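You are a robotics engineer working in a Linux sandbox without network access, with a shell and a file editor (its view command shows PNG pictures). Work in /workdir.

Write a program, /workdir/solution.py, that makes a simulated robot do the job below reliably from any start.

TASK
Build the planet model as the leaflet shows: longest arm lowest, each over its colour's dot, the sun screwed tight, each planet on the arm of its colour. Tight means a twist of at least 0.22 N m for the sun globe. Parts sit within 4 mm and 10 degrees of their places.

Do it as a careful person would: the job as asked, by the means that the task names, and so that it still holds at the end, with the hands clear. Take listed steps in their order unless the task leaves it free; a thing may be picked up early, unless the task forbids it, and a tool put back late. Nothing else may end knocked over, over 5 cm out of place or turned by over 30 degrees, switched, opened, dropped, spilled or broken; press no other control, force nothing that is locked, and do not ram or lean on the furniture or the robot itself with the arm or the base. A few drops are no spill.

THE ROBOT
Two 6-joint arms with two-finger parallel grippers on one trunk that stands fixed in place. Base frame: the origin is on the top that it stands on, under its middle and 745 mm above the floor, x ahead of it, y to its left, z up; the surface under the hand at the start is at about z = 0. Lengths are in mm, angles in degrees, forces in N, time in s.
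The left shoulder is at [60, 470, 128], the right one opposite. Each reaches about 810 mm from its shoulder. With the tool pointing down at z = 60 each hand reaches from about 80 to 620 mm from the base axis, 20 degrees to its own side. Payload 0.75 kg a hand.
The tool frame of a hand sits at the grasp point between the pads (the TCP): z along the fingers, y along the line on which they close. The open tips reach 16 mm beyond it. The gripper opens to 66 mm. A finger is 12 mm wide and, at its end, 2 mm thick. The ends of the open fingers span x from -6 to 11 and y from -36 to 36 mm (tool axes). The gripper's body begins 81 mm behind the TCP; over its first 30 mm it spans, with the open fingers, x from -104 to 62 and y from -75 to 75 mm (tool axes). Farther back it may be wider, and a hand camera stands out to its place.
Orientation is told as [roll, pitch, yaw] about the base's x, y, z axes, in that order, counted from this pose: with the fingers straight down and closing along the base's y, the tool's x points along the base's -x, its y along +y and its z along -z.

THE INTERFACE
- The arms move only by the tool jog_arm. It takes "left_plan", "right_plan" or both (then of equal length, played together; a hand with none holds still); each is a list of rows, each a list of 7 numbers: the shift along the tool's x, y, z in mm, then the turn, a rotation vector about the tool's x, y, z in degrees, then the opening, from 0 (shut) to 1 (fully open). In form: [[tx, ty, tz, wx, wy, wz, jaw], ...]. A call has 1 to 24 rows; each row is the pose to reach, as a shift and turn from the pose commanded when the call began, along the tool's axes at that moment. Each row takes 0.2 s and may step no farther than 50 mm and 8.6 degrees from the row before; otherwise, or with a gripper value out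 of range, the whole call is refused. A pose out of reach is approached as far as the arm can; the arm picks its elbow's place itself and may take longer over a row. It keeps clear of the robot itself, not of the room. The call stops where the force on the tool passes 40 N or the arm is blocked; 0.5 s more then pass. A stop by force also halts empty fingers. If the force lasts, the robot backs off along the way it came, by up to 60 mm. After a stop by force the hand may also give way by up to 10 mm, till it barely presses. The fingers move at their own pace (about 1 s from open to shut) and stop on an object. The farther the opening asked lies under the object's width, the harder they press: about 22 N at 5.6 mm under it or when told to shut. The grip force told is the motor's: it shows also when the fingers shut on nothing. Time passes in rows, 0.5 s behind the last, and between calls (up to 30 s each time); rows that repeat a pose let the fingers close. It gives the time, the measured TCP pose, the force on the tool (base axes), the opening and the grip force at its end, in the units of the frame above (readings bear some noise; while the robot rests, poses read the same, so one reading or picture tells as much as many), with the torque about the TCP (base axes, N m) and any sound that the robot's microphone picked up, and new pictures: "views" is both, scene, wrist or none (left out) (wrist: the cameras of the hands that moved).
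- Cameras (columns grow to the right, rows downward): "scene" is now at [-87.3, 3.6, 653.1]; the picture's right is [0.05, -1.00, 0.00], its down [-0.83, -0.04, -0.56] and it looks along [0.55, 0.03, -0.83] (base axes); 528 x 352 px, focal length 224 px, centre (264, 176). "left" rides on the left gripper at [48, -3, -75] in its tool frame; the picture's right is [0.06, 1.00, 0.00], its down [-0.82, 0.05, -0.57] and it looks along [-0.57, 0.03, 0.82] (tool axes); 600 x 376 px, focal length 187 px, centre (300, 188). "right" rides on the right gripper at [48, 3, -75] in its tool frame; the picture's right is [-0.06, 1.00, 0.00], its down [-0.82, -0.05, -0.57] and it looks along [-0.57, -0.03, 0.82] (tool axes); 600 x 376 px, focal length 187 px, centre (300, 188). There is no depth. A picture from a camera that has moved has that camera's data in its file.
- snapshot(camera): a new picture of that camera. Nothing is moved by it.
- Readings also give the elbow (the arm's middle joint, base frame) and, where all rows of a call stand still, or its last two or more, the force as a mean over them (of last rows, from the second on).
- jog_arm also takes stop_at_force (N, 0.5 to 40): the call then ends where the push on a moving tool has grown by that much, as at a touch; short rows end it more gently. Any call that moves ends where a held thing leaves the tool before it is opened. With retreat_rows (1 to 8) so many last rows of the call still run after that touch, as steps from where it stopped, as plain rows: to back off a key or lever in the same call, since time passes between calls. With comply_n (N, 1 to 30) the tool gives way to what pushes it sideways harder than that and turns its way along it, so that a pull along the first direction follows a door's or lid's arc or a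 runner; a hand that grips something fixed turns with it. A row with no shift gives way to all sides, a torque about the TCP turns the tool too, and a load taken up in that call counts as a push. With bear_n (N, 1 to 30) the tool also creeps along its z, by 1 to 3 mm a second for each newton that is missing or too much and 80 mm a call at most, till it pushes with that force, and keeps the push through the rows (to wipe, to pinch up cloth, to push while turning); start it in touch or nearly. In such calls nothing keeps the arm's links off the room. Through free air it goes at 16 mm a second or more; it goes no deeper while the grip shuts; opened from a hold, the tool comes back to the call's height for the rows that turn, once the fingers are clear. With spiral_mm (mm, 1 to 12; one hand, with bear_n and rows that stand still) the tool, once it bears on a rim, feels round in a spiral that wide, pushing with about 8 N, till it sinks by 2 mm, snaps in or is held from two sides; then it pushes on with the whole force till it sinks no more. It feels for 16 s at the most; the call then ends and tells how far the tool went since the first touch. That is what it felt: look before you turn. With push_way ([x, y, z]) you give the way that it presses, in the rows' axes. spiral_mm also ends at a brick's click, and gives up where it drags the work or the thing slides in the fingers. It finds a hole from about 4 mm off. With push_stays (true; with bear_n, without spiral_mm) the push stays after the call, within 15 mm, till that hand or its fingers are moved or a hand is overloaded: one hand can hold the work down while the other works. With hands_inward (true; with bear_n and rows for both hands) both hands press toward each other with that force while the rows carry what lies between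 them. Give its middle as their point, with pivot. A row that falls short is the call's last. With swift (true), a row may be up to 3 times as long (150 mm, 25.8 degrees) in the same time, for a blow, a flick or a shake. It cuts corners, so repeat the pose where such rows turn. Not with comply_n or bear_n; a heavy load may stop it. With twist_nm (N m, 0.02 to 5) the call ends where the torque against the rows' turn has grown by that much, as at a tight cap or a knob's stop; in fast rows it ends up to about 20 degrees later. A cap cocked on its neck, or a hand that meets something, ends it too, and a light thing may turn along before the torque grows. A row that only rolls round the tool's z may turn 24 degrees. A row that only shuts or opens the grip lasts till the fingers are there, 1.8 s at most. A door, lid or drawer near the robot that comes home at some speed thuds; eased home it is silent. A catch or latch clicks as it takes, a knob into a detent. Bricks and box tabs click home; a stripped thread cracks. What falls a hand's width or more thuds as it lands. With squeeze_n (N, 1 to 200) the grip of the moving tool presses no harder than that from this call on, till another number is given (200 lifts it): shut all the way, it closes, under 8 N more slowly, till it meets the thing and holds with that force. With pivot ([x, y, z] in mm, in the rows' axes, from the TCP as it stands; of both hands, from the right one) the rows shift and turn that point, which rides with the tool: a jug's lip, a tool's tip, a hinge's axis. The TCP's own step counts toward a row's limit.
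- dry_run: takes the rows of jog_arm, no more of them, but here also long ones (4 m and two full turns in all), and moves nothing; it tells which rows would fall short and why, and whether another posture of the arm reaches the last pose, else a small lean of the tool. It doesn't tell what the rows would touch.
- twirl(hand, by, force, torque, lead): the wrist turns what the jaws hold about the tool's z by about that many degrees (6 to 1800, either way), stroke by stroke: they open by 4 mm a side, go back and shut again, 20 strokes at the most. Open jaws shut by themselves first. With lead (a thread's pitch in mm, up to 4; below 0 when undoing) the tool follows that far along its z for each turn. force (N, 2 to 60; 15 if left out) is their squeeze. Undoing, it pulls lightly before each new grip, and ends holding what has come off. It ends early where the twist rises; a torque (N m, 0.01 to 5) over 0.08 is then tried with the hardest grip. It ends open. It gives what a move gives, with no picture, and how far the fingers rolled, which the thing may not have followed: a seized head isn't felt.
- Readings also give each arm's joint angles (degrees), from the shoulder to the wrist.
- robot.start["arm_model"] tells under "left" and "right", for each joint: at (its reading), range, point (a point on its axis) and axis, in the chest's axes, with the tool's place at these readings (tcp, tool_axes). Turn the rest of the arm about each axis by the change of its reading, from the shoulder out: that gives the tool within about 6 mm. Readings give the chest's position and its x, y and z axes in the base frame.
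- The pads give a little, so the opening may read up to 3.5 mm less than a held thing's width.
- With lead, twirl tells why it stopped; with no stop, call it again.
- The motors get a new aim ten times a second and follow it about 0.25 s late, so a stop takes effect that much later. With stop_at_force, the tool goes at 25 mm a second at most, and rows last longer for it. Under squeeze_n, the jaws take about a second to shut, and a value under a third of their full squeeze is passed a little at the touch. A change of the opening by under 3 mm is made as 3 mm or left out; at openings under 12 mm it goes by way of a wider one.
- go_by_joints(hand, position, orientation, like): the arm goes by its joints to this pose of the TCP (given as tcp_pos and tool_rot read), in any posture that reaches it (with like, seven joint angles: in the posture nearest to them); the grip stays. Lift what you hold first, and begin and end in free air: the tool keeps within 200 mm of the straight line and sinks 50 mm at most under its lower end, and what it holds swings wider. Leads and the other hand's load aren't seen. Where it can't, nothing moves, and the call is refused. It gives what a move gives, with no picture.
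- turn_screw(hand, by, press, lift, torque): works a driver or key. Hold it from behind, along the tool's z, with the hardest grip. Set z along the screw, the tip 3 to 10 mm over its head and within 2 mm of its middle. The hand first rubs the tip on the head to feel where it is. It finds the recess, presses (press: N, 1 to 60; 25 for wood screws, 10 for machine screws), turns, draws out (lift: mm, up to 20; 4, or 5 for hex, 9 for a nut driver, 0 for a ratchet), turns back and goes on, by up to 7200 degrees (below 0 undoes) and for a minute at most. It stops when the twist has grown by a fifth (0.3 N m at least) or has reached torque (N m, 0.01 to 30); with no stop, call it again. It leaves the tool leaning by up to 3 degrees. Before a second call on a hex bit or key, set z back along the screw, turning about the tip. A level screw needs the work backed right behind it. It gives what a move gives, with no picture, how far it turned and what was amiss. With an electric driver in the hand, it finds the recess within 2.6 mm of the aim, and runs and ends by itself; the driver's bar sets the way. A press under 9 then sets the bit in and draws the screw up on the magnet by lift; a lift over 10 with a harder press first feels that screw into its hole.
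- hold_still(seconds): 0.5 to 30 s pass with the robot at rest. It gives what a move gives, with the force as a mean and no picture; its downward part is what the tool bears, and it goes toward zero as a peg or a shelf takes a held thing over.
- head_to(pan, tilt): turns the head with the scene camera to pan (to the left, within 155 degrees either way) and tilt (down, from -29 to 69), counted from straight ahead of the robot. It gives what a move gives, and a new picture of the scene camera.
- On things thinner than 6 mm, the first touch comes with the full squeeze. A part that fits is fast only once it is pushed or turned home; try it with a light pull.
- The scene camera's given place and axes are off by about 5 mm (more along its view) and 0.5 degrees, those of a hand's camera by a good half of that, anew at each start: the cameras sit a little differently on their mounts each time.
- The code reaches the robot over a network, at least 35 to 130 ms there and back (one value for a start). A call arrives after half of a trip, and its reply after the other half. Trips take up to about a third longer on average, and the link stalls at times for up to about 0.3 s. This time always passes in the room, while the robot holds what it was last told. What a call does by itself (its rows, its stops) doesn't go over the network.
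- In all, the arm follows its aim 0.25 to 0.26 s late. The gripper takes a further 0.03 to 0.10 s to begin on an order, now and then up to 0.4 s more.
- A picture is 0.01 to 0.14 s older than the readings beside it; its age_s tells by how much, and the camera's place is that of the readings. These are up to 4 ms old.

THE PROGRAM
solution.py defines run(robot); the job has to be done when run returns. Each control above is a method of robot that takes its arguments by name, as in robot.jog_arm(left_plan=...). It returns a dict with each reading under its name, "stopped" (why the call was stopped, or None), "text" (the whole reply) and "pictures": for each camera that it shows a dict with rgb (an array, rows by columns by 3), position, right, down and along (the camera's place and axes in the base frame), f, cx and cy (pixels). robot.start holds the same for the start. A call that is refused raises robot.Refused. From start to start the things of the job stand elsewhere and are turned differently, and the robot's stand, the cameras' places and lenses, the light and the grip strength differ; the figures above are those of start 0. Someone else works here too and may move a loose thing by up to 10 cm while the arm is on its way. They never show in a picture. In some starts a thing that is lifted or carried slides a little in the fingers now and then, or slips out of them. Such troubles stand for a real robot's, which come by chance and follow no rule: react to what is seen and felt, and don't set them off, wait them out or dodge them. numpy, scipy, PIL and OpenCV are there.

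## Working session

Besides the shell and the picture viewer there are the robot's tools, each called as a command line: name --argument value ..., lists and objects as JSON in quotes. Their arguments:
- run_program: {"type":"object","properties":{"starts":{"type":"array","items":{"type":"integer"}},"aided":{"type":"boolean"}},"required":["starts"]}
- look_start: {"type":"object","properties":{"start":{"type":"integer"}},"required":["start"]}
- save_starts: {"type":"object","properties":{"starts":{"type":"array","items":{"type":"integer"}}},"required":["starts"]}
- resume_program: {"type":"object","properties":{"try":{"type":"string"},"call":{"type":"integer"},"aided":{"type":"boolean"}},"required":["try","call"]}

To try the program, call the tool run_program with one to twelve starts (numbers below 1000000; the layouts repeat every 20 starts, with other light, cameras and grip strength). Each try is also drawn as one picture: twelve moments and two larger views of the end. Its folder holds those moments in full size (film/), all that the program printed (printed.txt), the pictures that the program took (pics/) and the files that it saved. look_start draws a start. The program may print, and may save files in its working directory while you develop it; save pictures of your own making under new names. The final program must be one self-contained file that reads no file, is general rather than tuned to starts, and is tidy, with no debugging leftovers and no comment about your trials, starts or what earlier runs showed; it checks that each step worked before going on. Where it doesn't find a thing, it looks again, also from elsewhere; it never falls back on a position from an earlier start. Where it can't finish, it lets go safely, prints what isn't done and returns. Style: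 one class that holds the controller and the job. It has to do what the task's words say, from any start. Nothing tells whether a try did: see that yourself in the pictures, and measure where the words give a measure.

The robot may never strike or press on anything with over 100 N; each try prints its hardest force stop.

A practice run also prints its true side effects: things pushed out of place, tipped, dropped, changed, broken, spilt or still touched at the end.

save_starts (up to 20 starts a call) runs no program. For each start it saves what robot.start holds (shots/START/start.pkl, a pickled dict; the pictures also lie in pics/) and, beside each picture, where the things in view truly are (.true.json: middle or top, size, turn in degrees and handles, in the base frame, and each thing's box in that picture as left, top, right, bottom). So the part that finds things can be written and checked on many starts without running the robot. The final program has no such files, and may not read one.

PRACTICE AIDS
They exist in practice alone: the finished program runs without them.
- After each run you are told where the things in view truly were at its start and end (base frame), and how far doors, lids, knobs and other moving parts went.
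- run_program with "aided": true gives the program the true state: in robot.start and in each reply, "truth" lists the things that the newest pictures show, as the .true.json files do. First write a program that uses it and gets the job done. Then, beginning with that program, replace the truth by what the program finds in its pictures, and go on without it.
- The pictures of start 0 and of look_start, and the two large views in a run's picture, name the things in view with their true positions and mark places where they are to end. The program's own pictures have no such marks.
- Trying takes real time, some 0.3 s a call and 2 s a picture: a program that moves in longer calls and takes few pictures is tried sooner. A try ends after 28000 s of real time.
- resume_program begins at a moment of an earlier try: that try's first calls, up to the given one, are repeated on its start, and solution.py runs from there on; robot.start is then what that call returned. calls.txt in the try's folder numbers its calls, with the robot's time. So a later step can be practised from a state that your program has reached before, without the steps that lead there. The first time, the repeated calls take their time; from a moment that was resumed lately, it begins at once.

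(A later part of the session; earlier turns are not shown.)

```bash
cd /workdir && cat src/70_globes.py src/80_main.py
```

```text
    def socket_of(self, part):
        """The mouth that takes a globe's foot, as a pose in the room, and the solids round it in that pose's frame."""
        arm = ("arm", "grey" if part == SUN else part[1])
        reach, height = ARMS[arm[1]]
        mouth = UP * (POST_TOP - self.seat_of(arm)[2, 3]) if part == SUN else np.array([reach, 0, height])
        solids = solids_of(arm)[5:7] if part == SUN else solids_of(arm)[:3]
        solids = [(material, corners - mouth, 0) for material, corners, _ in solids]
        return self.base @ self.mounted[arm] @ frame(mouth), solids

    def see_socket(self, view, socket, spread):
        """Corrects the pose of the mouth that the held globe is meant for, across the line of sight."""
        part, grip = self.held[view["camera"]]
        solids = screens_of(part, inv(socket) @ view["tool"] @ grip) + self.socket_of(part)[1]
        sight = pointed(socket, unit(socket[:3, 3] - view["pose"][:3, 3]))
        reaches = (2 * spread + 1, 3, 2, 1.5, 1.2)
        found, support = self.fit([view], solids, socket, [spread, spread, 0.01, *FIXED], reaches, sight)
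        self.note("socket", support, (found[:3, 3] - socket[:3, 3]) @ view["tool"][:3, :3])
        if support > 0.3:
            return found
        if self.update_base(view) > 4:
            raise Trouble("the base has been moved")
        return socket

    def insert_globe(self, hand):
        """Brings the held globe's foot into its mouth; returns the mouth's pose.

        The camera tells least about the foot's distance. Where the foot is blocked, its height tells that.
        """
        part, grip = self.held[hand]
        turn = self.mounting(hand, part, grip, self.opening(hand))[:3, :3]

        def foot():
            return apply(self.held[hand][1], foot_of(part[1]))

        def foot_at(place):
            return frame(place - turn @ foot_of(part[1]), turn) @ inv(self.held[hand][1])

        self.hover(hand, foot_at(self.socket_of(part)[0][:3, 3]), 50)
        view = self.look(hand)
        self.update_base(view, needed=False)
        self.check_held(hand, view, 12)
        socket = self.see_socket(view, self.socket_of(part)[0], 3.0)
        self.glide(hand, foot_at(socket[:3, 3] + UP * 16), 10)
        depths = np.linspace(-4, 4, 81)
        belief, drift = np.zeros_like(depths), np.zeros(3)
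        for offset in np.vstack([np.zeros((4, 3)), circle(0.9, 0, 4), circle(1.8, 0, 5)]):
            self.glide(hand, foot_at(socket[:3, 3] + UP * 8), 4, rest=1)
            self.settle(hand, foot_at(socket[:3, 3] + UP * 8), foot(), 4.0, 2.0, 3.0, 2)
            view = self.look(hand)
            self.check_held(hand, view, 12)
            socket = self.see_socket(view, socket, 1.5)
            errors = depths[:, None] * unit(socket[:3, 3] - view["pose"][:3, 3])
            best = np.argmax(belief - 0.5 * (depths / 1.2) ** 2)
            aim = socket[:3, 3] - errors[best] - drift + offset
            self.settle(hand, foot_at(aim + UP * 4.5), foot(), 0.25, tries=20)
            self.sink(hand, apply(self.tool(hand), foot())[2] - aim[2] + 6, foot(), 1.5)
            view = self.look(hand)
            socket = self.see_socket(view, socket, 1.0)
            globe = self.see_ball(view, part, view["tool"] @ self.held[hand][1])[0]
            misses = apply(globe, foot_of(part[1])) - socket[:3, 3] + errors
            ahead = unit(errors[-1] * [1, 1, 0])  # log
            self.note("try", depths[best], 0, misses[40] @ ahead, misses[40] @ np.cross(UP, ahead), misses[40, 2], (apply(self.tool(hand), foot()) - aim)[2])
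            if misses[best, 2] < -2.8:
                return frame(-errors[best]) @ socket
            aside = norm(misses[:, :2], axis=1)
            rests = -np.clip((1.05 - aside) / 0.8, 0, 1)
            likely = np.exp(-0.5 * ((misses[:, 2] - rests) / 0.4) ** 2) * soft(aside - 0.4, 0.2)
            belief = 0.7 * belief + np.log(likely + 0.01)
            drift = 0.5 * drift + 0.35 * np.clip(misses[best] - offset, -1.5, 1.5) * [1, 1, 0]
            self.sink(hand, -6, foot(), 2.0)
        raise Trouble(f"{name_of(part)} doesn't go into its place")

    def push_home(self, hand, socket):
        """Lowers the held planet's peg down its cup, and objects if most of the peg stays out."""
        part, grip = self.held[hand]
        foot = apply(grip, foot_of(part[1]))
        for attempt in range(4):
            rest = apply(self.tool(hand), foot)[2] - socket[2, 3] + PEG_LENGTH
            self.note("rest", rest, self.reading[hand + "_force"])
            if rest < 2.5 or attempt == 3:
                break
            self.sink(hand, rest + 1, foot, 1.5)
        if rest > PEG_LENGTH / 2:
            raise Trouble(f"{name_of(part)} sticks in the mouth of its cup")

    def mount_globe(self, hand):
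        """Sets the held sun on the stud, or the held planet into its cup, and checks that it stays there."""
        part = self.held[hand][0]
        socket = self.insert_globe(hand)
        if part != SUN:
            self.push_home(hand, socket)
        self.let_go(hand)
        seat = frame(socket[:3, 3] + UP * (GLOBES[part[1]] + (8 if part == SUN else 1)))
        pose, support = self.fit([self.look(hand)], solids_of(part)[:-1], seat, [1, 1, 4, *FIXED], (8, 5, 3, 2, 1.5))
        self.note("mounted", part, pose[:3, 3] - seat[:3, 3], support)
        if support < 0.35 or norm(pose[:3, 3] - seat[:3, 3]) > (6 if part == SUN else 3.5):
            raise Trouble(f"{name_of(part)} isn't seated")
        self.mark_mounted(part, pose)

    # ------------------------------------------------------------------ screwing the sun on

    def roll(self, hand, angle, **options):
        """Turns the wrist alone, clockwise as seen from above; returns the twist that it then holds."""
        steps = np.linspace(0, angle, int(abs(angle) / 7.5) + 2)[1:]
        self.send(hand, [self.command[hand] + np.eye(6)[5] * step for step in steps], **options)
        return self.reading[hand + "_ft_torque"][2]

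    def straddle_sun(self, hand):
        """Puts the open fingers round the sun with the wrist wound back; returns how far the sun is above its seat."""
        def wound_back(centre):
            return frame(centre + UP * 7, tool_turn(azimuth(centre - SHOULDER[hand]) + STROKE / 2, 0))

        self.grip(hand, 64, squeeze_n=200)
        if norm(self.tool(hand)[:3, 3] - self.base[:3, 3] - UP * self.mounted[SUN][2, 3]) > 22:
            self.hover(hand, wound_back(apply(self.base, self.mounted[SUN][:3, 3])), 48)
            if self.update_base(self.look(hand)) > 5:
                raise Trouble("the base has been moved")
            self.glide(hand, wound_back(apply(self.base, self.mounted[SUN][:3, 3] + UP * 4)), 6)
        self.roll(hand, -STROKE / 2 - self.joints(hand)[5])
        view = self.look(hand)
        self.update_base(view)
        guess = self.base @ raised(self.mounted[SUN], 2.5)
        pose, support = self.fit([view], solids_of(SUN)[:1], guess, [1, 1, 4, *FIXED], (7, 4, 2, 1.5))
        self.note("sun", (inv(self.base) @ pose)[:3, 3], support)
        if support < 0.4:
            del self.mounted[SUN]
            raise Trouble("the sun isn't on the stud")
        self.settle(hand, wound_back(pose[:3, 3]), (0, 0, 7), 0.6, 1.5, 1.0, 4)
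        return (inv(self.base) @ pose)[2, 3] - self.mounted[SUN][2, 3]

    def screw_sun(self, hand):
        """Runs the sun down its thread with a light grip that would slip, then tightens it."""
        gap, stiff, idle = np.inf, False, []
        for _ in range(16):
            before, gap = gap, self.straddle_sun(hand)
            if stiff and gap > 2.5:
                # stiff so far above its seat, the sun is cocked on its thread: undo it by a stroke
                self.roll(hand, STROKE)
                self.grip(hand, 0)
                self.roll(hand, -STROKE)
                gap, stiff = np.inf, False
            elif stiff or gap > before - 0.3:
                stiff = False
                if self.tighten(hand, np.clip(np.median(idle or [0.08]), 0.03, 0.15)) and self.straddle_sun(hand) < 2.5:
                    self.tight = True
                    return self.let_go(hand)
            else:
                self.grip(hand, 0, squeeze_n=7)
                try:
                    idle += [self.roll(hand, STROKE / 2, twist_nm=0.1) for _ in range(2)]
                except Trouble:
                    stiff = True
        raise Trouble("the sun doesn't get tight")

    def tighten(self, hand, idle):
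        """Turns the sun in small steps, bearing down so that the base stays; returns whether it reached its twist.

        `idle` is what the wrist's torque reads while the sun runs freely.
        """
        self.grip(hand, 0)
        self.sink(hand, 8, step=2.0)
        twists, turned, loaded = [0.0], 0.0, 0.0
        while turned < STROKE and loaded < 36 and np.mean(twists[-2:]) < TWIST:
            step = np.clip((TWIST - twists[-1]) * 20, 1.5, 7)
            twists.append(self.roll(hand, step) - idle)
            turned, loaded = turned + step, loaded + step * (twists[-1] > 0.12)
        self.note("tighten", idle, turned, np.array(twists))
        self.roll(hand, -1.5)
        self.sink(hand, -0.5)
        return np.mean(twists[-2:]) > TWIST - 0.05

    # ------------------------------------------------------------------ the job

    def get_ready(self):
        """Calibrates both hands so that they agree on the base's place, and finds everything on the table."""
        self.base = frame(TABLE_MIDDLE)
        self.take_command()
        for hand in SHOULDER:
            self.park(hand)
        self.find_base()
        surveys, places = {}, {}
        for hand in SHOULDER:
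            surveys[hand] = self.survey(hand)
            self.calibrate(hand, self.find_fingertips(surveys[hand]))
            places[hand] = self.base[:2, 3].copy()
            self.park(hand)
        if norm(places["left"] - places["right"]) < 30:
            self.base[:2, 3] = (places["left"] + places["right"]) / 2
            for hand in SHOULDER:
                self.errors[hand][6:8] += self.base[:2, 3] - places[hand]
        for kind, hand in HANDS.items():
            views = surveys.pop(hand)
            self.take_stock(views, [part for part in PARTS if part[0] == kind])
            board = self.find_arm_board() if kind == "arm" else self.find_globe_board(views)
            if board is not None:
                self.boards[kind] = board
        self.ready = True

    def fetch(self, part, make_room=True):
        """Looks closely at a loose part and takes it, with its usual hand if it can; else takes what is in its way."""
        place, spheres = self.loose[part][:3, 3], placed(part, self.loose[part])
        hands = [hand for hand in SHOULDER if norm(spheres[:, :2] - SHOULDER[hand][:2], axis=1).min() < 660]
        for seen, hand in enumerate(sorted(hands, key=lambda hand: hand != HANDS[part[0]])):
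            self.grip(self.use(hand), 66)
            views = self.look_at(hand, np.minimum(place, [np.inf, np.inf, 60]), distance=175 + max(0, place[2] - 60))
            pose = self.locate(part, views, place) if views else None
            if pose is None and seen:
                break
            if pose is None:
                del self.loose[part]
                raise Trouble(f"{name_of(part)} isn't where it was")
            self.loose[part] = pose
            if norm(pose[:2, 3] - place[:2]) > 45:
                return None
            if self.in_seat(part, pose):
                return self.mark_mounted(part, pose)
            plan = self.plan_pick(hand, part, True) or self.plan_pick(hand, part, False)
            if plan:
                return self.pick(hand, part, views, *plan)
        gaps = {other: self.gap(placed(other, pose), spheres) for other, pose in self.loose.items()}
        neighbours = sorted((other for other in gaps if other != part and gaps[other] < 50), key=gaps.get)
        if not (make_room and neighbours):
            raise Trouble(f"there is no way to take {name_of(part)}")
        return self.fetch(neighbours[self.failures % len(neighbours)], False)

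    def well_held(self, hand):
        """Whether the held part can be mounted from its present grip."""
        (part, grip), width = self.held[hand], self.opening(hand)
        if part[0] == "arm":
            fit = norm(grip[:2, 3]) < 12 and grip[2, 2] < -0.85
        else:
            fit = self.foot_shows(part[1], grip[:3, 2]) and (part[1] != "yellow" or width > 2 * RING_RADIUS - 8)
        return fit and self.unseen < 2 and self.mounting(hand, part, grip, width) is not None

    def advance(self, part):
        """One step toward having a part mounted."""
        if not self.ready:
            return self.get_ready()
        hand, handy = next(iter(self.held), None), self.overreach(self.base).max() <= self.leeway
        if hand and (not self.carries(part) or (handy and not self.lost_base and not self.well_held(hand))):
            return self.put_down(self.use(hand))
        if self.lost_base:
            return self.look_at_base(self.use(hand or self.nearest_hands(self.base[:3, 3])[0]))
        if part in self.mounted:
            return self.screw_sun(self.use(self.nearest_hands(self.base[:3, 3] - [0, 35, 0])[0]))
        if not handy:
            return self.move_base()
        if hand is None:
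            wanted = next((other for other, pose in self.loose.items() if self.on_post(pose)), part)
            return self.fetch(wanted) if wanted in self.loose else self.search_for(wanted)
        return (self.mount_arm if part[0] == "arm" else self.mount_globe)(self.use(hand))

    def recover(self):
        """After a trouble: gets both hands into free air and finds out what they hold."""
        for hand in SHOULDER:
            if hand in self.held and self.held[hand][0] == BASE:
                self.sink(hand, (self.tool(hand) @ self.held[hand][1])[2, 3], step=3.0)
                self.unhold(hand)
            if self.opening(hand) < 4:
                self.unhold(hand)
            if hand not in self.held and self.jaw[hand] == 0:
                self.grip(hand, self.opening(hand) + 10, squeeze_n=200)
            height = self.tool(hand)[2, 3]
            if height < 180:
                clear = self.above(hand, self.joints(hand), max(160 - height, 30))
                self.glide(hand, self.true_pose(hand, clear), 8, rest=1)
            if hand in self.held:
                self.see_held(hand, self.look(hand))
        self.take_command()

    def done(self, part):
        return part in self.mounted and (part != SUN or self.tight)

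    def attempt(self, step, *arguments):
        """Recovers from the last trouble, if there was one, and does a step; returns whether that went well."""
        try:
            if self.trouble:
                self.recover()
            self.trouble = None
            step(*arguments)
        except (Trouble, self.robot.Refused, np.linalg.LinAlgError) as trouble:
            self.trouble, self.failures = trouble, self.failures + 1
            self.note("TROUBLE", trouble)
        self.checkpoint(None)
        return self.trouble is None

    def install(self, part):
        """Works on a part until it is mounted, or gives up after too many troubles; returns whether it is done."""
        self.failures = 0
        for _ in range(30):
            if self.done(part) or self.failures > 10:
                break
            self.attempt(self.advance, part)
        if not self.done(part):
            print(f"Gave up on {name_of(part)}: {self.trouble or 'no grip serves to mount it'}")
        return self.done(part)

    def review(self):
        """Looks the model over from three sides and takes globes that aren't in their places off the list."""
        if "right" not in self.held:
            self.grip("right", 66)
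        if self.lost_base:
            self.look_at_base(self.use("right"))
        views = self.look_at(self.use("right"), self.base[:3, 3] + UP * HEX_TOP, (0, 50, -50), 25, 260)
        supports = {part: [] for part in self.mounted if part[0] == "globe"}
        for view in views:
            self.update_base(view)
            for part in supports:
                seat = self.base @ self.mounted[part]
                pose, support = self.fit([view], solids_of(part)[:-1], seat, [1, 1, 1, *FIXED], (4, 2, 1.5))
                supports[part].append(support * (norm(pose[:3, 3] - seat[:3, 3]) < 5))
        self.note("review", {part[1]: np.round(values, 2).tolist() for part, values in supports.items()})
        for part, values in supports.items():
            if len(values) > 1 and max(values) < 0.15:
                del self.mounted[part]
                self.tight &= part != SUN

    def stand_clear(self):
        """Lays down what a hand still holds and takes both hands away."""
        for hand in list(self.held):
            self.put_down(hand)
        for hand in SHOULDER:
            self.park(hand)

    def build(self):
        """Does the whole job and tells what is left undone."""
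        for _ in range(2):
            if not all(self.install(part) for part in PARTS if part not in PLANETS):
                break
            for part in PLANETS:
                self.install(part)
            if self.attempt(self.review) and all(map(self.done, PARTS)):
                break
        for _ in range(4):
            if self.attempt(self.stand_clear):
                break
        left = [name_of(part) for part in PARTS if not self.done(part)]
        print("Not done: " + ", ".join(left) if left else "The planet model is built.")
```

```bash
cd /workdir && cat src/00_head.py src/30_parts.py
```

```text
"""Builds the planet model: eight arms on the post, the sun on top, a planet on each arm.

Lengths are in mm and angles in degrees. Poses are 4 x 4 matrices.
"""
import re
from contextlib import suppress
from itertools import product

import cv2
import numpy as np
from numpy.linalg import inv, norm
from scipy import ndimage
from scipy.optimize import least_squares
from scipy.spatial.transform import Rotation

UP = np.array([0.0, 0.0, 1.0])
# the spread of three values that a fit is to leave alone
FIXED = (0.01, 0.01, 0.01)
JOINTS = [0, 1, 3, 4, 5, 6]
# how far each joint misses its aim when it is nudged
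JOINT_SCATTER = np.array([0.06, 0.12, 0.15, 0.1, 0.12, 0.12])
SHOULDER = {"left": np.array([60.0, 470.0, 128.0]), "right": np.array([60.0, -470.0, 128.0])}
# within this distance of a shoulder or the mast, the hand may meet the robot's own body
NEAR_BODY = 215.0
# sections of a finger in the tool's axes: z, from x, to x, from y, to y (y from the pad outward)
FINGER = [(16, -2, 9, 0, 1.5), (-48, -26, 28, 2, 26), (-81, -21, 21, 2, 27)]
# the outline of an open finger's end as the hand's camera sees it, and the x at which the pads grip best
FINGERTIP = np.array([[-8.4, 33, -24], [-1.65, 33, 16], [8.65, 33, 16], [14.55, 39.8, -8]])
FINGERTIPS, PAD_MIDDLE = np.array([FINGERTIP, FINGERTIP[::-1] * [1, -1, 1]]), 2.0
# the gripper as boxes (from, to) in the tool's axes, mirrored in y; the first five ride with the fingers
GRIPPER = np.array([
    [[-3, 0, 8], [9.5, 4, 16]], [[-6, 0, 0], [12, 6, 8]], [[-11, 0, -16], [16, 12, 0]], [[-19, 0, -32], [22, 19, -16]],
    [[-26, 0, -81], [28, 27, -32]], [[-22, 0, -105], [22, 75, -81]], [[20, 0, -95], [62, 14, -72]],
    [[-110, 0, -135], [-20, 28, -90]], [[-42, 0, -240], [42, 42, -100]]], float)
# turn of the view, its slant from the vertical, its distance, and the sideways tip of the hand
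CALIBRATION_VIEWS = [(0, 30, 330, 0), (-55, 25, 300, 10), (-100, 15, 270, -8), (-30, 45, 330, -15),
                     (0, 15, 260, 0), (35, 45, 330, 15), (100, 15, 270, 8), (55, 25, 300, -10)]

TABLE_MIDDLE = (310.0, 20.0, 0.0)
DISC_RADIUS, DISC_TOP = 100.0, 18.0
HEX_TOP, POST_TOP = 102.0, 119.0
BOARD_TOP, HOLDER_TOP = 8.0, 22.0
# half the size of the kit's two boards, the holders on the globes' board and the hubs' places on the arms' board
BOARD = np.array([150.0, 120.0])
HOLDERS = np.array([[x, y, HOLDER_TOP] for x in (-100, 0, 100) for y in (-80, 0, 80)])
SLOTS = {"yellow": (-129, -87), "purple": (-129, -29), "orange": (-129, 29), "teal": (-129, 87),
         "blue": (129, -87), "grey": (129, -29), "red": (129, 29), "white": (129, 87)}
DOT_RADIUS = 8.8
# colour: (direction on the disc, distance of the dot from the post, colour of the dot)
DOTS = {
    "purple": (0, 86, (60, 45, 120)), "teal": (180, 86, (55, 140, 135)),
    "yellow": (120, 86, (160, 140, 50)), "orange": (300, 86, (165, 95, 45)),
    "red": (60, 86, (150, 45, 35)), "blue": (240, 86, (35, 80, 150)),
    "white": (0, 62, (170, 165, 150)), "grey": (180, 62, (100, 95, 90)),
}

# colour: (distance from the hub to the cup, height of the cup's rim), lowest arm first
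ARMS = {"purple": (156, 94.8), "teal": (140, 83.6), "yellow": (124, 72.5), "orange": (108, 61.3),
        "red": (92, 50.2), "blue": (79, 39.0), "white": (66, 27.9), "grey": (53, 16.7)}
HUB_RADIUS, HUB_HEIGHT, HUB_FLATS, BORE_RADIUS = 13.9, 11.0, 24.2, 7.08
CUP_RADIUS, CUP_HEIGHT = 5.75, 14.0
# colour: radius
GLOBES = {"purple": 13.5, "teal": 14.0, "yellow": 16.4, "orange": 19.5, "red": 8.9, "blue": 11.45, "white": 10.9,
          "grey": 7.95, "sun": 24.0}
PEG_LENGTH, NECK_LENGTH, NECK_RADIUS, RING_RADIUS = 12.0, 14.9, 11.3, 27.0
# the wrist's stroke in screwing, and the twist (N m) that the sun is tightened to
STROKE, TWIST = 280.0, 0.33
# how far from its arm's direction the hand may stand off a planet's cup, to keep clear of the sun
APPROACH = {"grey": 45, "white": 95, "blue": 105}
BASE, SUN = ("base", "dark"), ("globe", "sun")
PLANETS = [("globe", colour) for colour in reversed(ARMS)]
HANDS = {"arm": "left", "globe": "right"}
PARTS = [("arm", colour) for colour in ARMS] + [SUN] + PLANETS
# material: (hue, its spread, least saturation), with the disc's white dot as neutral
HUES = {"purple": (82, 11, 0.55), "teal": (178, 16, 0.35), "yellow": (-83.5, 5, 0.55), "orange": (-57, 8, 0.55),
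        "red": (-11, 15, 0.5), "blue": (135, 16, 0.5), "brass": (-72, 17, 0.65), "sun": (-77.5, 7, 1.45),
        "green": (180, 40, 0.4)}
RIMS = ("rim", "far rim")
# the globes that aren't of one colour, and their colours
SKINS = {"red": "mars", "blue": "earth"}
MARKINGS = {"mars": ["red", "white"], "earth": ["blue", "white", "green"]}


def rot(vector):
    """Rotation matrix of a rotation vector."""
    return cv2.Rodrigues(np.radians(np.asarray(vector, float)))[0]


def rotvec(matrix):
    """Rotation vector of a rotation matrix."""
    m = matrix[:3, :3]
    v = np.array([m[2, 1] - m[1, 2], m[0, 2] - m[2, 0], m[1, 0] - m[0, 1]]) / 2
    if np.trace(m) < -0.9:
        return np.degrees(cv2.Rodrigues(np.ascontiguousarray(m))[0].ravel())
    return np.degrees(v * np.arctan2(norm(v), (np.trace(m) - 1) / 2) / max(norm(v), 1e-12))


def frame(place=(0, 0, 0), turn=(0, 0, 0)):
    """Pose from a place and a rotation vector or matrix."""
    pose = np.eye(4)
    pose[:3, :3] = rot(turn) if np.ndim(turn) == 1 else turn
    pose[:3, 3] = place
    return pose


def nudge(six):
    return frame(six[:3], six[3:6])


def apply(pose, points):
    return np.asarray(points, float) @ pose[:3, :3].T + pose[:3, 3]


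def unit(vectors):
    vectors = np.asarray(vectors, float)
    return vectors / np.maximum(norm(vectors, axis=-1, keepdims=True), 1e-9)


def heading(angle):
    angle = np.radians(angle)
    return np.stack([np.cos(angle), np.sin(angle), 0 * angle], -1)


def azimuth(vector):
    return np.degrees(np.arctan2(vector[1], vector[0]))


def wrap(angle):
    return (angle + 180) % 360 - 180


def tool_turn(direction, lean):
    """Fingers down, then tipped toward `direction` by `lean`; the hand's camera trails behind."""
    return rot([0, 0, direction]) @ rot([0, -lean, 0]) @ np.diag([-1.0, 1.0, -1.0])


def soft(value, width):
    """A smooth step from 0 to 1 at value 0."""
    return 0.5 + 0.5 * np.tanh(value / width)


def across(direction):
    """Two unit vectors at right angles to a direction, or to each of many."""
    first = unit(np.cross(direction, [0.36, 0.48, -0.8]) + 1e-7)
    return np.stack([first, unit(np.cross(direction, first))], -2)


def pointed(pose, axis):
    """A pose after the smallest turn about its origin that takes its z to this axis."""
    pivot = np.cross(pose[:3, 2], axis) + 1e-9 * pose[:3, 0]
    angle = np.degrees(np.arctan2(norm(pivot), pose[:3, 2] @ axis))
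    return frame(pose[:3, 3], rot(unit(pivot) * angle) @ pose[:3, :3])


def tilt(pose):
    return np.degrees(np.arccos(np.clip(pose[2, 2], -1, 1)))


def circle(radius, height=0.0, count=24):
    return heading(np.arange(count) * 360 / count) * radius + UP * height


def solids_of(part):
    """A part as convex solids (material, corners, radius of a ball); an earlier one hides a later one.

    A rim is a sharp edge on a hub's top, a far rim the one that shows through its bore.
    An arm's origin is under its hub, with x toward its cup. A globe's is its centre, with its peg down.
    """
    kind, colour = part

    def rod(material, radius, low, high, x=0.0, count=24):
        return material, np.vstack([circle(radius, low, count), circle(radius, high, count)]) + [x, 0, 0], 0

    if kind == "base":
        return [("dot " + name, heading(angle) * distance + circle(DOT_RADIUS, DISC_TOP, 36), 0)
                for name, (angle, distance, _) in DOTS.items()]
    if kind == "arm":
        reach, height = ARMS[colour]
        bar = np.array([[x, y, z] for x in (10, reach + 3.7) for y in (-3.6, 3.6) for z in (0, 3)])
        bore = heading(np.arange(30, 360, 60.0)) * BORE_RADIUS
        return [("cup hole", circle(3.2, height) + [reach, 0, 0], 0),
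                rod(colour, CUP_RADIUS, height - CUP_HEIGHT, height, reach), rod("brass", 2, 3, height - 13, reach, 12),
                ("rim", bore + UP * HUB_HEIGHT, 0), ("far rim", bore, 0),
                ("rim", circle(HUB_RADIUS, HUB_HEIGHT, 36), 0), rod("brass", HUB_RADIUS, 0, HUB_HEIGHT, count=36),
                (colour, bar, 0)]
    radius = GLOBES[colour]
    ball = (SKINS.get(colour, colour), np.zeros((1, 3)), radius)
    if colour == "sun":
        return [("brass", *ball[1:]), rod("brass", NECK_RADIUS, -radius - NECK_LENGTH, 0)]
    tip = -radius - PEG_LENGTH
    peg = ("brass", np.vstack([circle(3, -radius), circle(3, tip + 1), circle(2.2, tip)]), 0)
    if colour != "yellow":
        return [ball, peg]
    dome = [circle(radius * np.cos(angle), radius * np.sin(angle), 36) for angle in np.radians(np.arange(3, 90, 8))]
    return [(colour, np.vstack(dome), 0), rod(None, RING_RADIUS, -0.8, 0.8, count=36), ball, peg]


def screens_of(part, pose):
    """A part's solids at a pose, as things that only hide others."""
    return [(None, apply(pose, corners), radius)
            for material, corners, radius in solids_of(part) if material not in RIMS]


def spheres_of(part):
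    """A part as rows of spheres (x, y, z, radius), in the same frame as its solids."""
    kind, colour = part
    if kind == "base":
        groups = [(np.linspace([0, 0, 25], [0, 0, 98], 10), 7), ([[0, 0, 108], [0, 0, POST_TOP - 4.5]], 4.5)]
    elif kind == "arm":
        reach, height = ARMS[colour]
        groups = [(circle(8.5, 5.5, 6), 5.5), (np.linspace([17, 0, 0.5], [reach, 0, 0.5], reach // 7), 3.5),
                  (np.linspace([reach, 0, 3], [reach, 0, height - 13], int(height // 7)), 3),
                  ([[reach, 0, height - 9], [reach, 0, height - 5]], 6.5)]
    else:
        radius = GLOBES[colour]
        groups = [([[0, 0, 0]], radius), (-UP * np.array([[radius + 3], [radius + 9]]), 3)]
        groups += {"yellow": [(circle(RING_RADIUS - 2.5, 0, 24), 2.5)],
                   "sun": [(circle(NECK_RADIUS - 4, 4 - radius - NECK_LENGTH, 8), 4)]}.get(colour, [])
    return np.vstack([np.c_[points, np.full(len(points), radius)] for points, radius in groups])


def placed(part, pose):
    spheres = spheres_of(part)
    return np.c_[apply(pose, spheres[:, :3]), spheres[:, 3]]


def lowest(part, pose):
    """Height of a part's lowest point."""
    return min(apply(pose, corners)[:, 2].min() - radius for _, corners, radius in solids_of(part))


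def foot_of(colour):
    """The end of a globe's peg or neck, in its own frame."""
    return -UP * (GLOBES[colour] + (NECK_LENGTH if colour == "sun" else PEG_LENGTH))


def slant_of(axis):
    """How far a held globe's foot is turned toward the hand's camera, for its axis in the tool's frame."""
    return np.degrees(np.arctan2(-axis[0], -axis[2]))


def least_slant(colour):
    """The slant from which the hand's camera sees a held globe's foot."""
    return {"sun": 19.0, "yellow": 35.0}.get(colour, 3 + 1.3 * GLOBES[colour])


def backed(tool, distance):
    return tool @ frame([0, 0, -distance])


def wrist_of(hand, tool):
    """Where the wrist is for a tool pose, counted from the shoulder."""
    return tool[:3, 3] - 200 * tool[:3, 2] - SHOULDER[hand]


def raised(pose, height):
    return frame(UP * height) @ pose


def name_of(part):
    return "the sun" if part == SUN else f"the {part[1]} {part[0]}"


class Trouble(Exception):
    """A step could not be done."""


class PlanetModelBuilder:
    """The controller of both arms and the job that it does."""

    # ------------------------------------------------------------------ finding the parts

    def prepare(self, view):
        """Adds to a hand's picture its colour measures and the mask of what the fingers leave free."""
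        if "free" in view:
            return
        light = (cv2.GaussianBlur(view["image"], (0, 0), 0.5) + 6) / np.float32(self.white[view["camera"]] + 6)
        logs = np.log(light)
        view["measures"] = logs.mean(2), logs[..., 0] - logs[..., 1], logs[..., 2] - logs[..., 1]
        # contrasts as the eye sees them, to choose an edge, and in linear light, to place it
        opponents = np.float32([[1, 0.5, 0.2], [-1, 0.5, 0.2], [0, -1, 0.2]])
        linear = cv2.GaussianBlur((view["image"] / np.float32(self.white[view["camera"]])) ** 2, (0, 0), 0.5)
        view["contrasts"] = np.dstack([light @ opponents, linear @ opponents])
        view["tones"], (view["free"], view["plain"]) = {}, np.ones((2, *light.shape[:2]), np.float32)
        for side in (-1, 1):
            for piece in (FINGER[:2], FINGER[1:]):
                corners = [[x, side * (view["width"] / 2 + y), z]
                           for z, *spans in piece for x in spans[:2] for y in spans[2:]]
                hull = cv2.convexHull(np.float32(self.project(view, apply(view["tool"], corners))))
                cv2.fillConvexPoly(view["free"], np.int32(hull), 0.0)
        for dot in self.dot_places():
            corners = apply(self.base, dot + circle(DOT_RADIUS + 3))
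            if apply(inv(view["pose"]), corners)[:, 2].min() > 20:
                cv2.fillConvexPoly(view["plain"], np.int32(self.project(view, corners)), 0.0)
        view["free"] = cv2.erode(view["free"], np.ones((5, 5)), borderValue=0)

    def tone(self, view, material):
        """For each pixel, how well its colour suits a material, from 0 to 1."""
        self.prepare(view)
        if material not in view["tones"]:
            view["tones"][material] = np.float32(self.match_colour(view, material))
        return view["tones"][material]

    def match_colour(self, view, material):
        bright, red, blue = view["measures"]
        strength = np.hypot(red, blue)
        if material in HUES:
            hue, spread, least = HUES[material]
            off = wrap(np.degrees(np.arctan2(blue, red)) - hue) / spread
            lit = soft(bright + (2.5 if material == "brass" else 2.1), 0.2)
            tone = np.exp(-0.25 * off ** 4 / (1 + 0.25 * off ** 2)) * soft(strength - least, 0.12) * lit
            return cv2.morphologyEx(np.float32(tone), cv2.MORPH_CLOSE, np.ones((5, 5)))
        if material in MARKINGS:
            tone, *markings = (self.tone(view, colour) for colour in MARKINGS[material])
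            for marking in markings:
                tone = np.maximum(tone, cv2.dilate(tone, np.ones((9, 9))) * marking)
            return cv2.morphologyEx(tone, cv2.MORPH_CLOSE, np.ones((5, 5)))
        if material == "shaded grey":
            return np.maximum(self.tone(view, "grey"), soft(-1.3 - bright, 0.2) * soft(0.3 - strength, 0.05))
        if material.startswith("dot "):
            tone = self.tone(view, material[4:]) if material[4:] in HUES else soft(0.3 - strength, 0.1)
            return soft(bright + 1.3, 0.2) * tone
        if material == "cup hole":
            return soft(cv2.dilate(bright, np.ones((7, 7))) - bright - 0.5, 0.2)
        if material == "holder hole":
            around = cv2.morphologyEx(bright, cv2.MORPH_CLOSE, cv2.getStructuringElement(cv2.MORPH_ELLIPSE, (9, 9)))
< truncated lines 327-391 >
...turn found

    @staticmethod
    def climb(score, start, spread, rounds=5):
        """Improves a guess by random trials that close in on it; returns it with its score."""
        random, best = np.random.default_rng(0), np.array(start, float)
        for index in range(rounds):
            trials = best + random.normal(size=(160, len(best))) * spread * 0.65 ** index
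            trials[0] = best
            best = trials[np.argsort(-score(trials))[:6]].mean(0)
        return best, float(score(best[None])[0])

    def search_arm(self, views, colour, near):
        """Rough poses and their scores for an arm that lies flat, aslant or on its side, or hangs on the post."""
        def score(guesses):
            turns = Rotation.from_euler("ZYX", guesses[:, 3:], degrees=True).as_matrix()
            aslant = np.minimum(abs(guesses[:, 4]) + abs(guesses[:, 5]), 20)
            return self.arm_evidence(views, colour, turns, guesses[:, :3]) - 0.002 * aslant

        peaks = self.peaks(views, "brass", HUB_RADIUS, [8, 16], near, 14 if near is None else 2)
        lies = [(z, pitch, 0) for z in (6, 13.5) for pitch in (-20, -10, 0, 10, 20)]
        lies += [(z, 0, roll) for z in (14, 22) for roll in (-90, 90)]
        hubs = [(*hub[:2], z + DISC_TOP * self.on_disc(hub), pitch, roll) for z, pitch, roll in lies for hub in peaks]
        if near is None or norm(near[:2] - self.base[:2, 3]) < 25:
            hubs += [(*self.base[:2, 3], z, 0, 0) for z in np.arange(DISC_TOP, POST_TOP, HUB_HEIGHT / 2)[1:]]
        guesses = np.array([[x, y, z, yaw, pitch, roll] for x, y, z, pitch, roll in hubs for yaw in range(0, 360, 3)])
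        if not len(guesses):
            return []
        scores, results = score(guesses), []
        for _ in range(4):
            guess = guesses[scores.argmax()]
            best, value = self.climb(score, guess, [2, 2, 2.5, 1.5, 3, 4])
            turn = Rotation.from_euler("ZYX", best[3:], degrees=True).as_matrix()
            results.append((frame(best[:3], turn) @ frame(-UP * HUB_HEIGHT / 2), value))
            scores[(norm(guesses[:, :2] - guess[:2], axis=1) < 10) & (abs(wrap(guesses[:, 3] - guess[3])) < 10)
                   & (guesses[:, 5] == guess[5])] = -1
        return results

    def search_ball(self, views, colour, near):
        """Rough centres and their scores for a globe that lies about, or sits in a holder or in its seat."""
        radius, skin = GLOBES[colour], SKINS.get(colour, colour)
        seat = apply(self.base, self.seat_of(("globe", colour))[:3, 3])
        centres = self.peaks(views, skin, radius, radius + np.array([0, 4, 8, 12, 17, 22]), near, 4)
        if near is None or norm(near[:2] - seat[:2]) < 25:
            centres.append(seat + UP * 2)
        return [self.climb(lambda trials: self.ball_evidence(views, skin, radius, trials), centre, [2, 2, 2.5])
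                for centre in centres]

    def search_peg(self, views, colour, centre, expected=UP, floor=-2.0):
        """The axis of a globe, from its peg to its top, and how clearly the peg shows."""
        radius = GLOBES[colour]
        material, length = ("sun", NECK_LENGTH) if colour == "sun" else ("brass", PEG_LENGTH)
        index = np.arange(3000)
        rise = 1 - (2 * index + 1) / len(index)
        axes = np.vstack([expected, heading(index * 137.508) * np.sqrt(1 - rise ** 2)[:, None] + UP * rise[:, None]])
        axes = axes[centre[2] - axes[:, 2] * (radius + length) > floor]
        points = centre - axes[:, None] * (radius + np.array([2.5, 5, 7.5, length - 2, length + 4]))[:, None]
        score = np.zeros(len(axes))
        for view in views:
            sight = centre - view["pose"][:3, 3]
            depth = (points - centre) @ unit(sight)
            aside = norm(points - centre - depth[..., None] * unit(sight), axis=2) * norm(sight) / (norm(sight) + depth)
            open_view = (aside > radius + 1) | ((depth < 0) & (colour not in ("sun", "yellow", "orange")))
            tone, shown = self.probe(view, material, points)
            weights = np.array([1, 1, 1, 1, -1]) * min(200 / norm(sight), 1.3) ** 2
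            score += (open_view * shown * (tone - [0.3, 0.3, 0.3, 0.3, 0])) @ weights
        best = np.argmax(score + 0.6 * axes @ expected)
        return axes[best], score[best]

    def outline(self, view, solids, pose):
        """Points on the visible outline of each solid, with the outward directions in the picture."""
        eye, hulls, last = apply(inv(pose), view["pose"][:3, 3]), [], None
        for material, corners, radius in solids:
            inner = material in (*RIMS, "cup hole")
            if inner and (norm(eye - corners[0]) > 230 or (eye - corners[0])[2] < 0.5 * norm(eye - corners[0])):
                continue
            if material == "far rim" and last != "rim":
                continue
            if radius:
                share = (radius / norm(corners[0] - eye)) ** 2
                horizon = circle(radius * np.sqrt(abs(1 - share)), 0, 48)[:, :2] @ across(corners[0] - eye)
                corners = corners[0] + (eye - corners[0]) * share + horizon
            if apply(inv(view["pose"]) @ pose, corners)[:, 2].min() < 25:
                continue
            pixels = self.project(view, apply(pose, corners))
            order = cv2.convexHull(np.float32(pixels), returnPoints=False).ravel()
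            corners, pixels = corners[np.r_[order, order[0]]], pixels[np.r_[order, order[0]]]
            normals = unit(np.diff(pixels, axis=0))[:, ::-1] * [1, -1]
            run = np.r_[0, np.cumsum(norm(np.diff(pixels, axis=0), axis=1))]
            at = np.interp(np.arange(0.7, run[-1], 1.5), run, np.arange(len(run)))
            side = at.astype(int)
            points = corners[side] + (corners[side + 1] - corners[side]) * (at - side)[:, None]
            seen, shown = self.project(view, apply(pose, points)), np.ones(len(points), bool)
            outside = [(seen @ outward.T - (places * outward).sum(1)).max(1) for places, outward in hulls]
            if material == "far rim":
                shown = outside[-1] < -2.5
            else:
                shown = np.all([shown] + [distance > 1.2 for distance in outside], 0)
                hulls.append((pixels[:-1], normals))
            last = material
            if material and shown.any():
                yield material, points[shown], normals[side][shown]

    def find_edges(self, view, material, pixels, normals, reach):
        """How far outward from each pixel the material's edge lies, how sure that is, and whether it is in view."""
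        steps = np.arange(-reach - 1.5, reach + 1.6, 0.5)
        lines = pixels[:, None] + steps[:, None] * normals[:, None]
        rim = material in RIMS
        tone = self.sample(self.tone(view, "brass" if rim else material), lines)
        colour = self.sample(view["contrasts"], lines)
        change = np.nan_to_num(colour[:, 3:-1] - colour[:, 1:-3])
        slope, linear = norm(change[..., :3], axis=2), norm(change[..., 3:], axis=2)
        fall = np.nan_to_num(np.maximum(tone[:, :-6], tone[:, 6:]) if rim else tone[:, :-6] - tone[:, 6:])
        peak = (slope[:, 1:-1] >= slope[:, :-2]) & (slope[:, 1:-1] >= slope[:, 2:])
        faint = np.clip(np.nan_to_num(colour[..., 2]).mean(1, keepdims=True) / 3, 0.025, 0.06)
        sure = peak * np.minimum(slope[:, 1:-1] / faint, 1) * np.clip(fall / 0.35, 0, 1)
        best = (sure * np.sqrt(slope[:, 1:-1]) * np.exp(-0.5 * (steps[3:-3] / reach) ** 2)).argmax(1)
        every = np.arange(len(pixels))
        before, here, after = (linear[every, best + i] for i in range(3))
        top = np.clip(best + (after > here) - (before > here), 0, len(steps) - 7)
        before, here, after = (linear[every, top + i] for i in range(3))
        offsets = steps[3:-3][top] + np.clip(0.25 * (before - after) / (before - 2 * here + after - 1e-9), -0.35, 0.35)
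        shown = self.sample(view["free"], pixels) > 0.9
        return offsets, sure[every, best] * shown, shown

    def fit(self, views, solids, pose, spread, reaches=(3.0, 2.0, 1.5, 1.5), axes=None):
        """Fits a part's outline to the edges in the pictures; returns its pose and the share of the outline found.

        `spread` is how far it may shift along and turn about its own axes, or those of the pose `axes`.
        """
        turn = np.kron(np.eye(2), np.eye(3) if axes is None else pose[:3, :3].T @ axes[:3, :3])
        six, stiff, support = np.zeros(6), turn @ np.diag(1 / np.array(spread, float) ** 2) @ turn.T, 0.0
        for reach in reaches:
            rows = []
            for view in views:
                for material, points, normals in self.outline(view, solids, pose @ nudge(six)):
                    pixels = self.project(view, apply(pose @ nudge(six), points))
                    moved = [self.project(view, apply(pose @ nudge(six + step), points)) for step in np.eye(6) * 0.05]
                    slopes = ((moved - pixels) * normals).sum(2).T / 0.05
                    offsets, sure, shown = self.find_edges(view, material, pixels, normals, reach)
                    rows.append(np.c_[slopes, offsets, sure * min(1, 6 / np.sqrt(shown.sum() + 1)), sure, shown])
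            if not rows:
                break
            rows, step = np.vstack(rows), np.zeros(6)
            slopes, offsets, weights, sure, shown = rows[:, :6], *rows[:, 6:].T
            for _ in range(6):
                trust = weights / (1 + ((offsets - slopes @ step) / (0.25 * reach)) ** 2) / 0.7 ** 2
                step = np.linalg.solve((slopes.T * trust) @ slopes + stiff, (slopes.T * trust) @ offsets - stiff @ six)
            six += step
            support = ((abs(offsets - slopes @ step) < 1) & (sure > 0.3)).sum() / (shown.sum() + 10)
        return pose @ nudge(six), support

    def fit_arm(self, views, part, guess):
        """Fits a loose arm; where the outline suits badly, also as it would lie tipped on an edge."""
        middle, spread = frame(UP * HUB_HEIGHT / 2), [3, 3, 3, 5, 5, 3]
        best = self.fit(views, solids_of(part), guess, spread)
        for roll, pitch in ((0, 0), (15, 0), (-15, 0), (0, 8), (0, -8), (32, 0), (-32, 0), (0, 18), (0, -18)):
            if best[1] < 0.74:
                tipped = best[0] @ middle @ frame(turn=[roll, pitch, 0]) @ inv(middle)
                best = max(best, self.fit(views, solids_of(part), tipped, spread), key=lambda fit: fit[1])
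        return best

    def fit_globe(self, views, part, centre):
        """Fits a loose globe, upright or lying; where the ringed one suits badly, also in every way it could lie."""
        colour, solids = part[1], solids_of(part)
        best = self.fit(views, solids[:-1], frame(centre), [3, 3, 3, *FIXED])
        centre = best[0][:3, 3]
        ground = DISC_TOP if self.on_disc(centre) else BOARD_TOP * soft(-self.off_board(centre), 6)
        axis, clear = self.search_peg(views, colour, centre, UP, min(ground, centre[2] - GLOBES[colour]) - 4)
        self.note("peg", colour, axis, clear, centre[2] - GLOBES[colour], ground)
        # a ball that is clear of the ground stands on its peg, unless the peg shows plainly elsewhere
        if axis[2] < 0.87 and clear > np.interp(centre[2] - GLOBES[colour] - ground, [3, 11], [-1, 6]):
            best = self.fit(views, solids, pointed(best[0], axis), [2, 2, 2, 6, 6, 0.01])
        if colour == "yellow" and best[1] < 0.65:
            lies = [self.fit(views, solids, frame(centre, heading(way) * 46), [2, 2, 2, 12, 12, 0.01])
                    for way in range(0, 360, 40)]
            best = max(best, *lies, key=lambda fit: fit[1] + 0.15 * (fit is best))
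        return best

    def bar_colour(self, views, colour, pose):
        """How well the bar that leaves an arm's hub has the arm's colour, from 0 to 1."""
        return self.evidence(views, [(colour, apply(pose, np.linspace([19, 0, 2], [49, 0, 2], 12))[None], 1.0)])[0]

    def locate(self, part, views, near=None):
        """Pose of a loose part in these pictures, or None; unless it shows well near a place, it may be anywhere."""
        search, fit = (self.search_arm, self.fit_arm) if part[0] == "arm" else (self.search_ball, self.fit_globe)
        guesses, best = search(views, part[1], near), (0.0, None)
        top = max([0.5] + [score for _, score in guesses])
        if near is not None and top < 0.7:
            guesses += [guess for guess in search(views, part[1], None) if guess[1] > top + 0.1]
        guesses.sort(key=lambda guess: -guess[1])
        for guess, score in guesses:
            if score < max(0.45, guesses[0][1] - 0.15) or best[0] > score + 0.75:
                break
            pose, support = fit(views, part, guess)
            self.note("located", part, score, support, pose[:3, 3], tilt(pose))
            if support > 0.3 and (part[0] == "globe" or self.bar_colour(views, part[1], pose) > 0.3):
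                best = max(best, (score + support, pose), key=lambda pair: pair[0])
        return best[1]

    def on_disc(self, points):
        return norm(points[..., :2] - self.base[:2, 3], axis=-1) < DISC_RADIUS

    def on_post(self, pose):
        return norm(pose[:2, 3] - self.base[:2, 3]) < 8

    def find_arm_board(self):
        """Pose of the arms' board, by the arms that still lie in their places on it; or None."""
        poses = [self.loose["arm", colour] @ inv(frame([x, y, BOARD_TOP], [0, 0, 180 * (x > 0)]))
                 for colour, (x, y) in SLOTS.items() if ("arm", colour) in self.loose]
        groups = [[other for other in poses if norm(other[:2, 3] - pose[:2, 3]) < 10] for pose in poses]
        agreeing = max(groups, key=len, default=[])
        if len(agreeing) < 3:
            return None
        mean = np.mean(agreeing, 0)
        return frame(mean[:3, 3] * [1, 1, 0], [0, 0, azimuth(mean[:3, 0])])

    def find_globe_board(self, views):
        """Pose of the globes' board, by the dark holes of its empty holders and the globes in the others; or None."""
        def score(trials):
            return self.ball_evidence(views, "holder hole", 3.3, trials, (0.1, 0.4))

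        peaks = self.peaks(views, "holder hole", 3.3, [HOLDER_TOP], None, 14)
        holes = [self.climb(score, place, [2, 2, 1.5]) for place in peaks]
        places = [place for place, value in holes if value > 0.4 and abs(place[2] - HOLDER_TOP) < 5]
        places += [pose[:3, 3] for part, pose in self.loose.items() if self.in_holder(part, pose)]
        places, best = np.reshape(places, (-1, 3)) * [1, 1, 0], (2.5, None)
        for yaw in range(-90, 90):
            for middle in (places[:, None] - HOLDERS @ rot([0, 0, yaw]).T * [1, 1, 0]).reshape(-1, 3):
                pose = frame(middle, [0, 0, yaw])
                misses = norm(apply(pose, HOLDERS)[:, None, :2] - places[:, :2], axis=2).min(1)
                best = max(best, (np.exp(-(misses / 6) ** 2).sum() - 0.002 * abs(yaw), pose), key=lambda pair: pair[0])
        return best[1]
```

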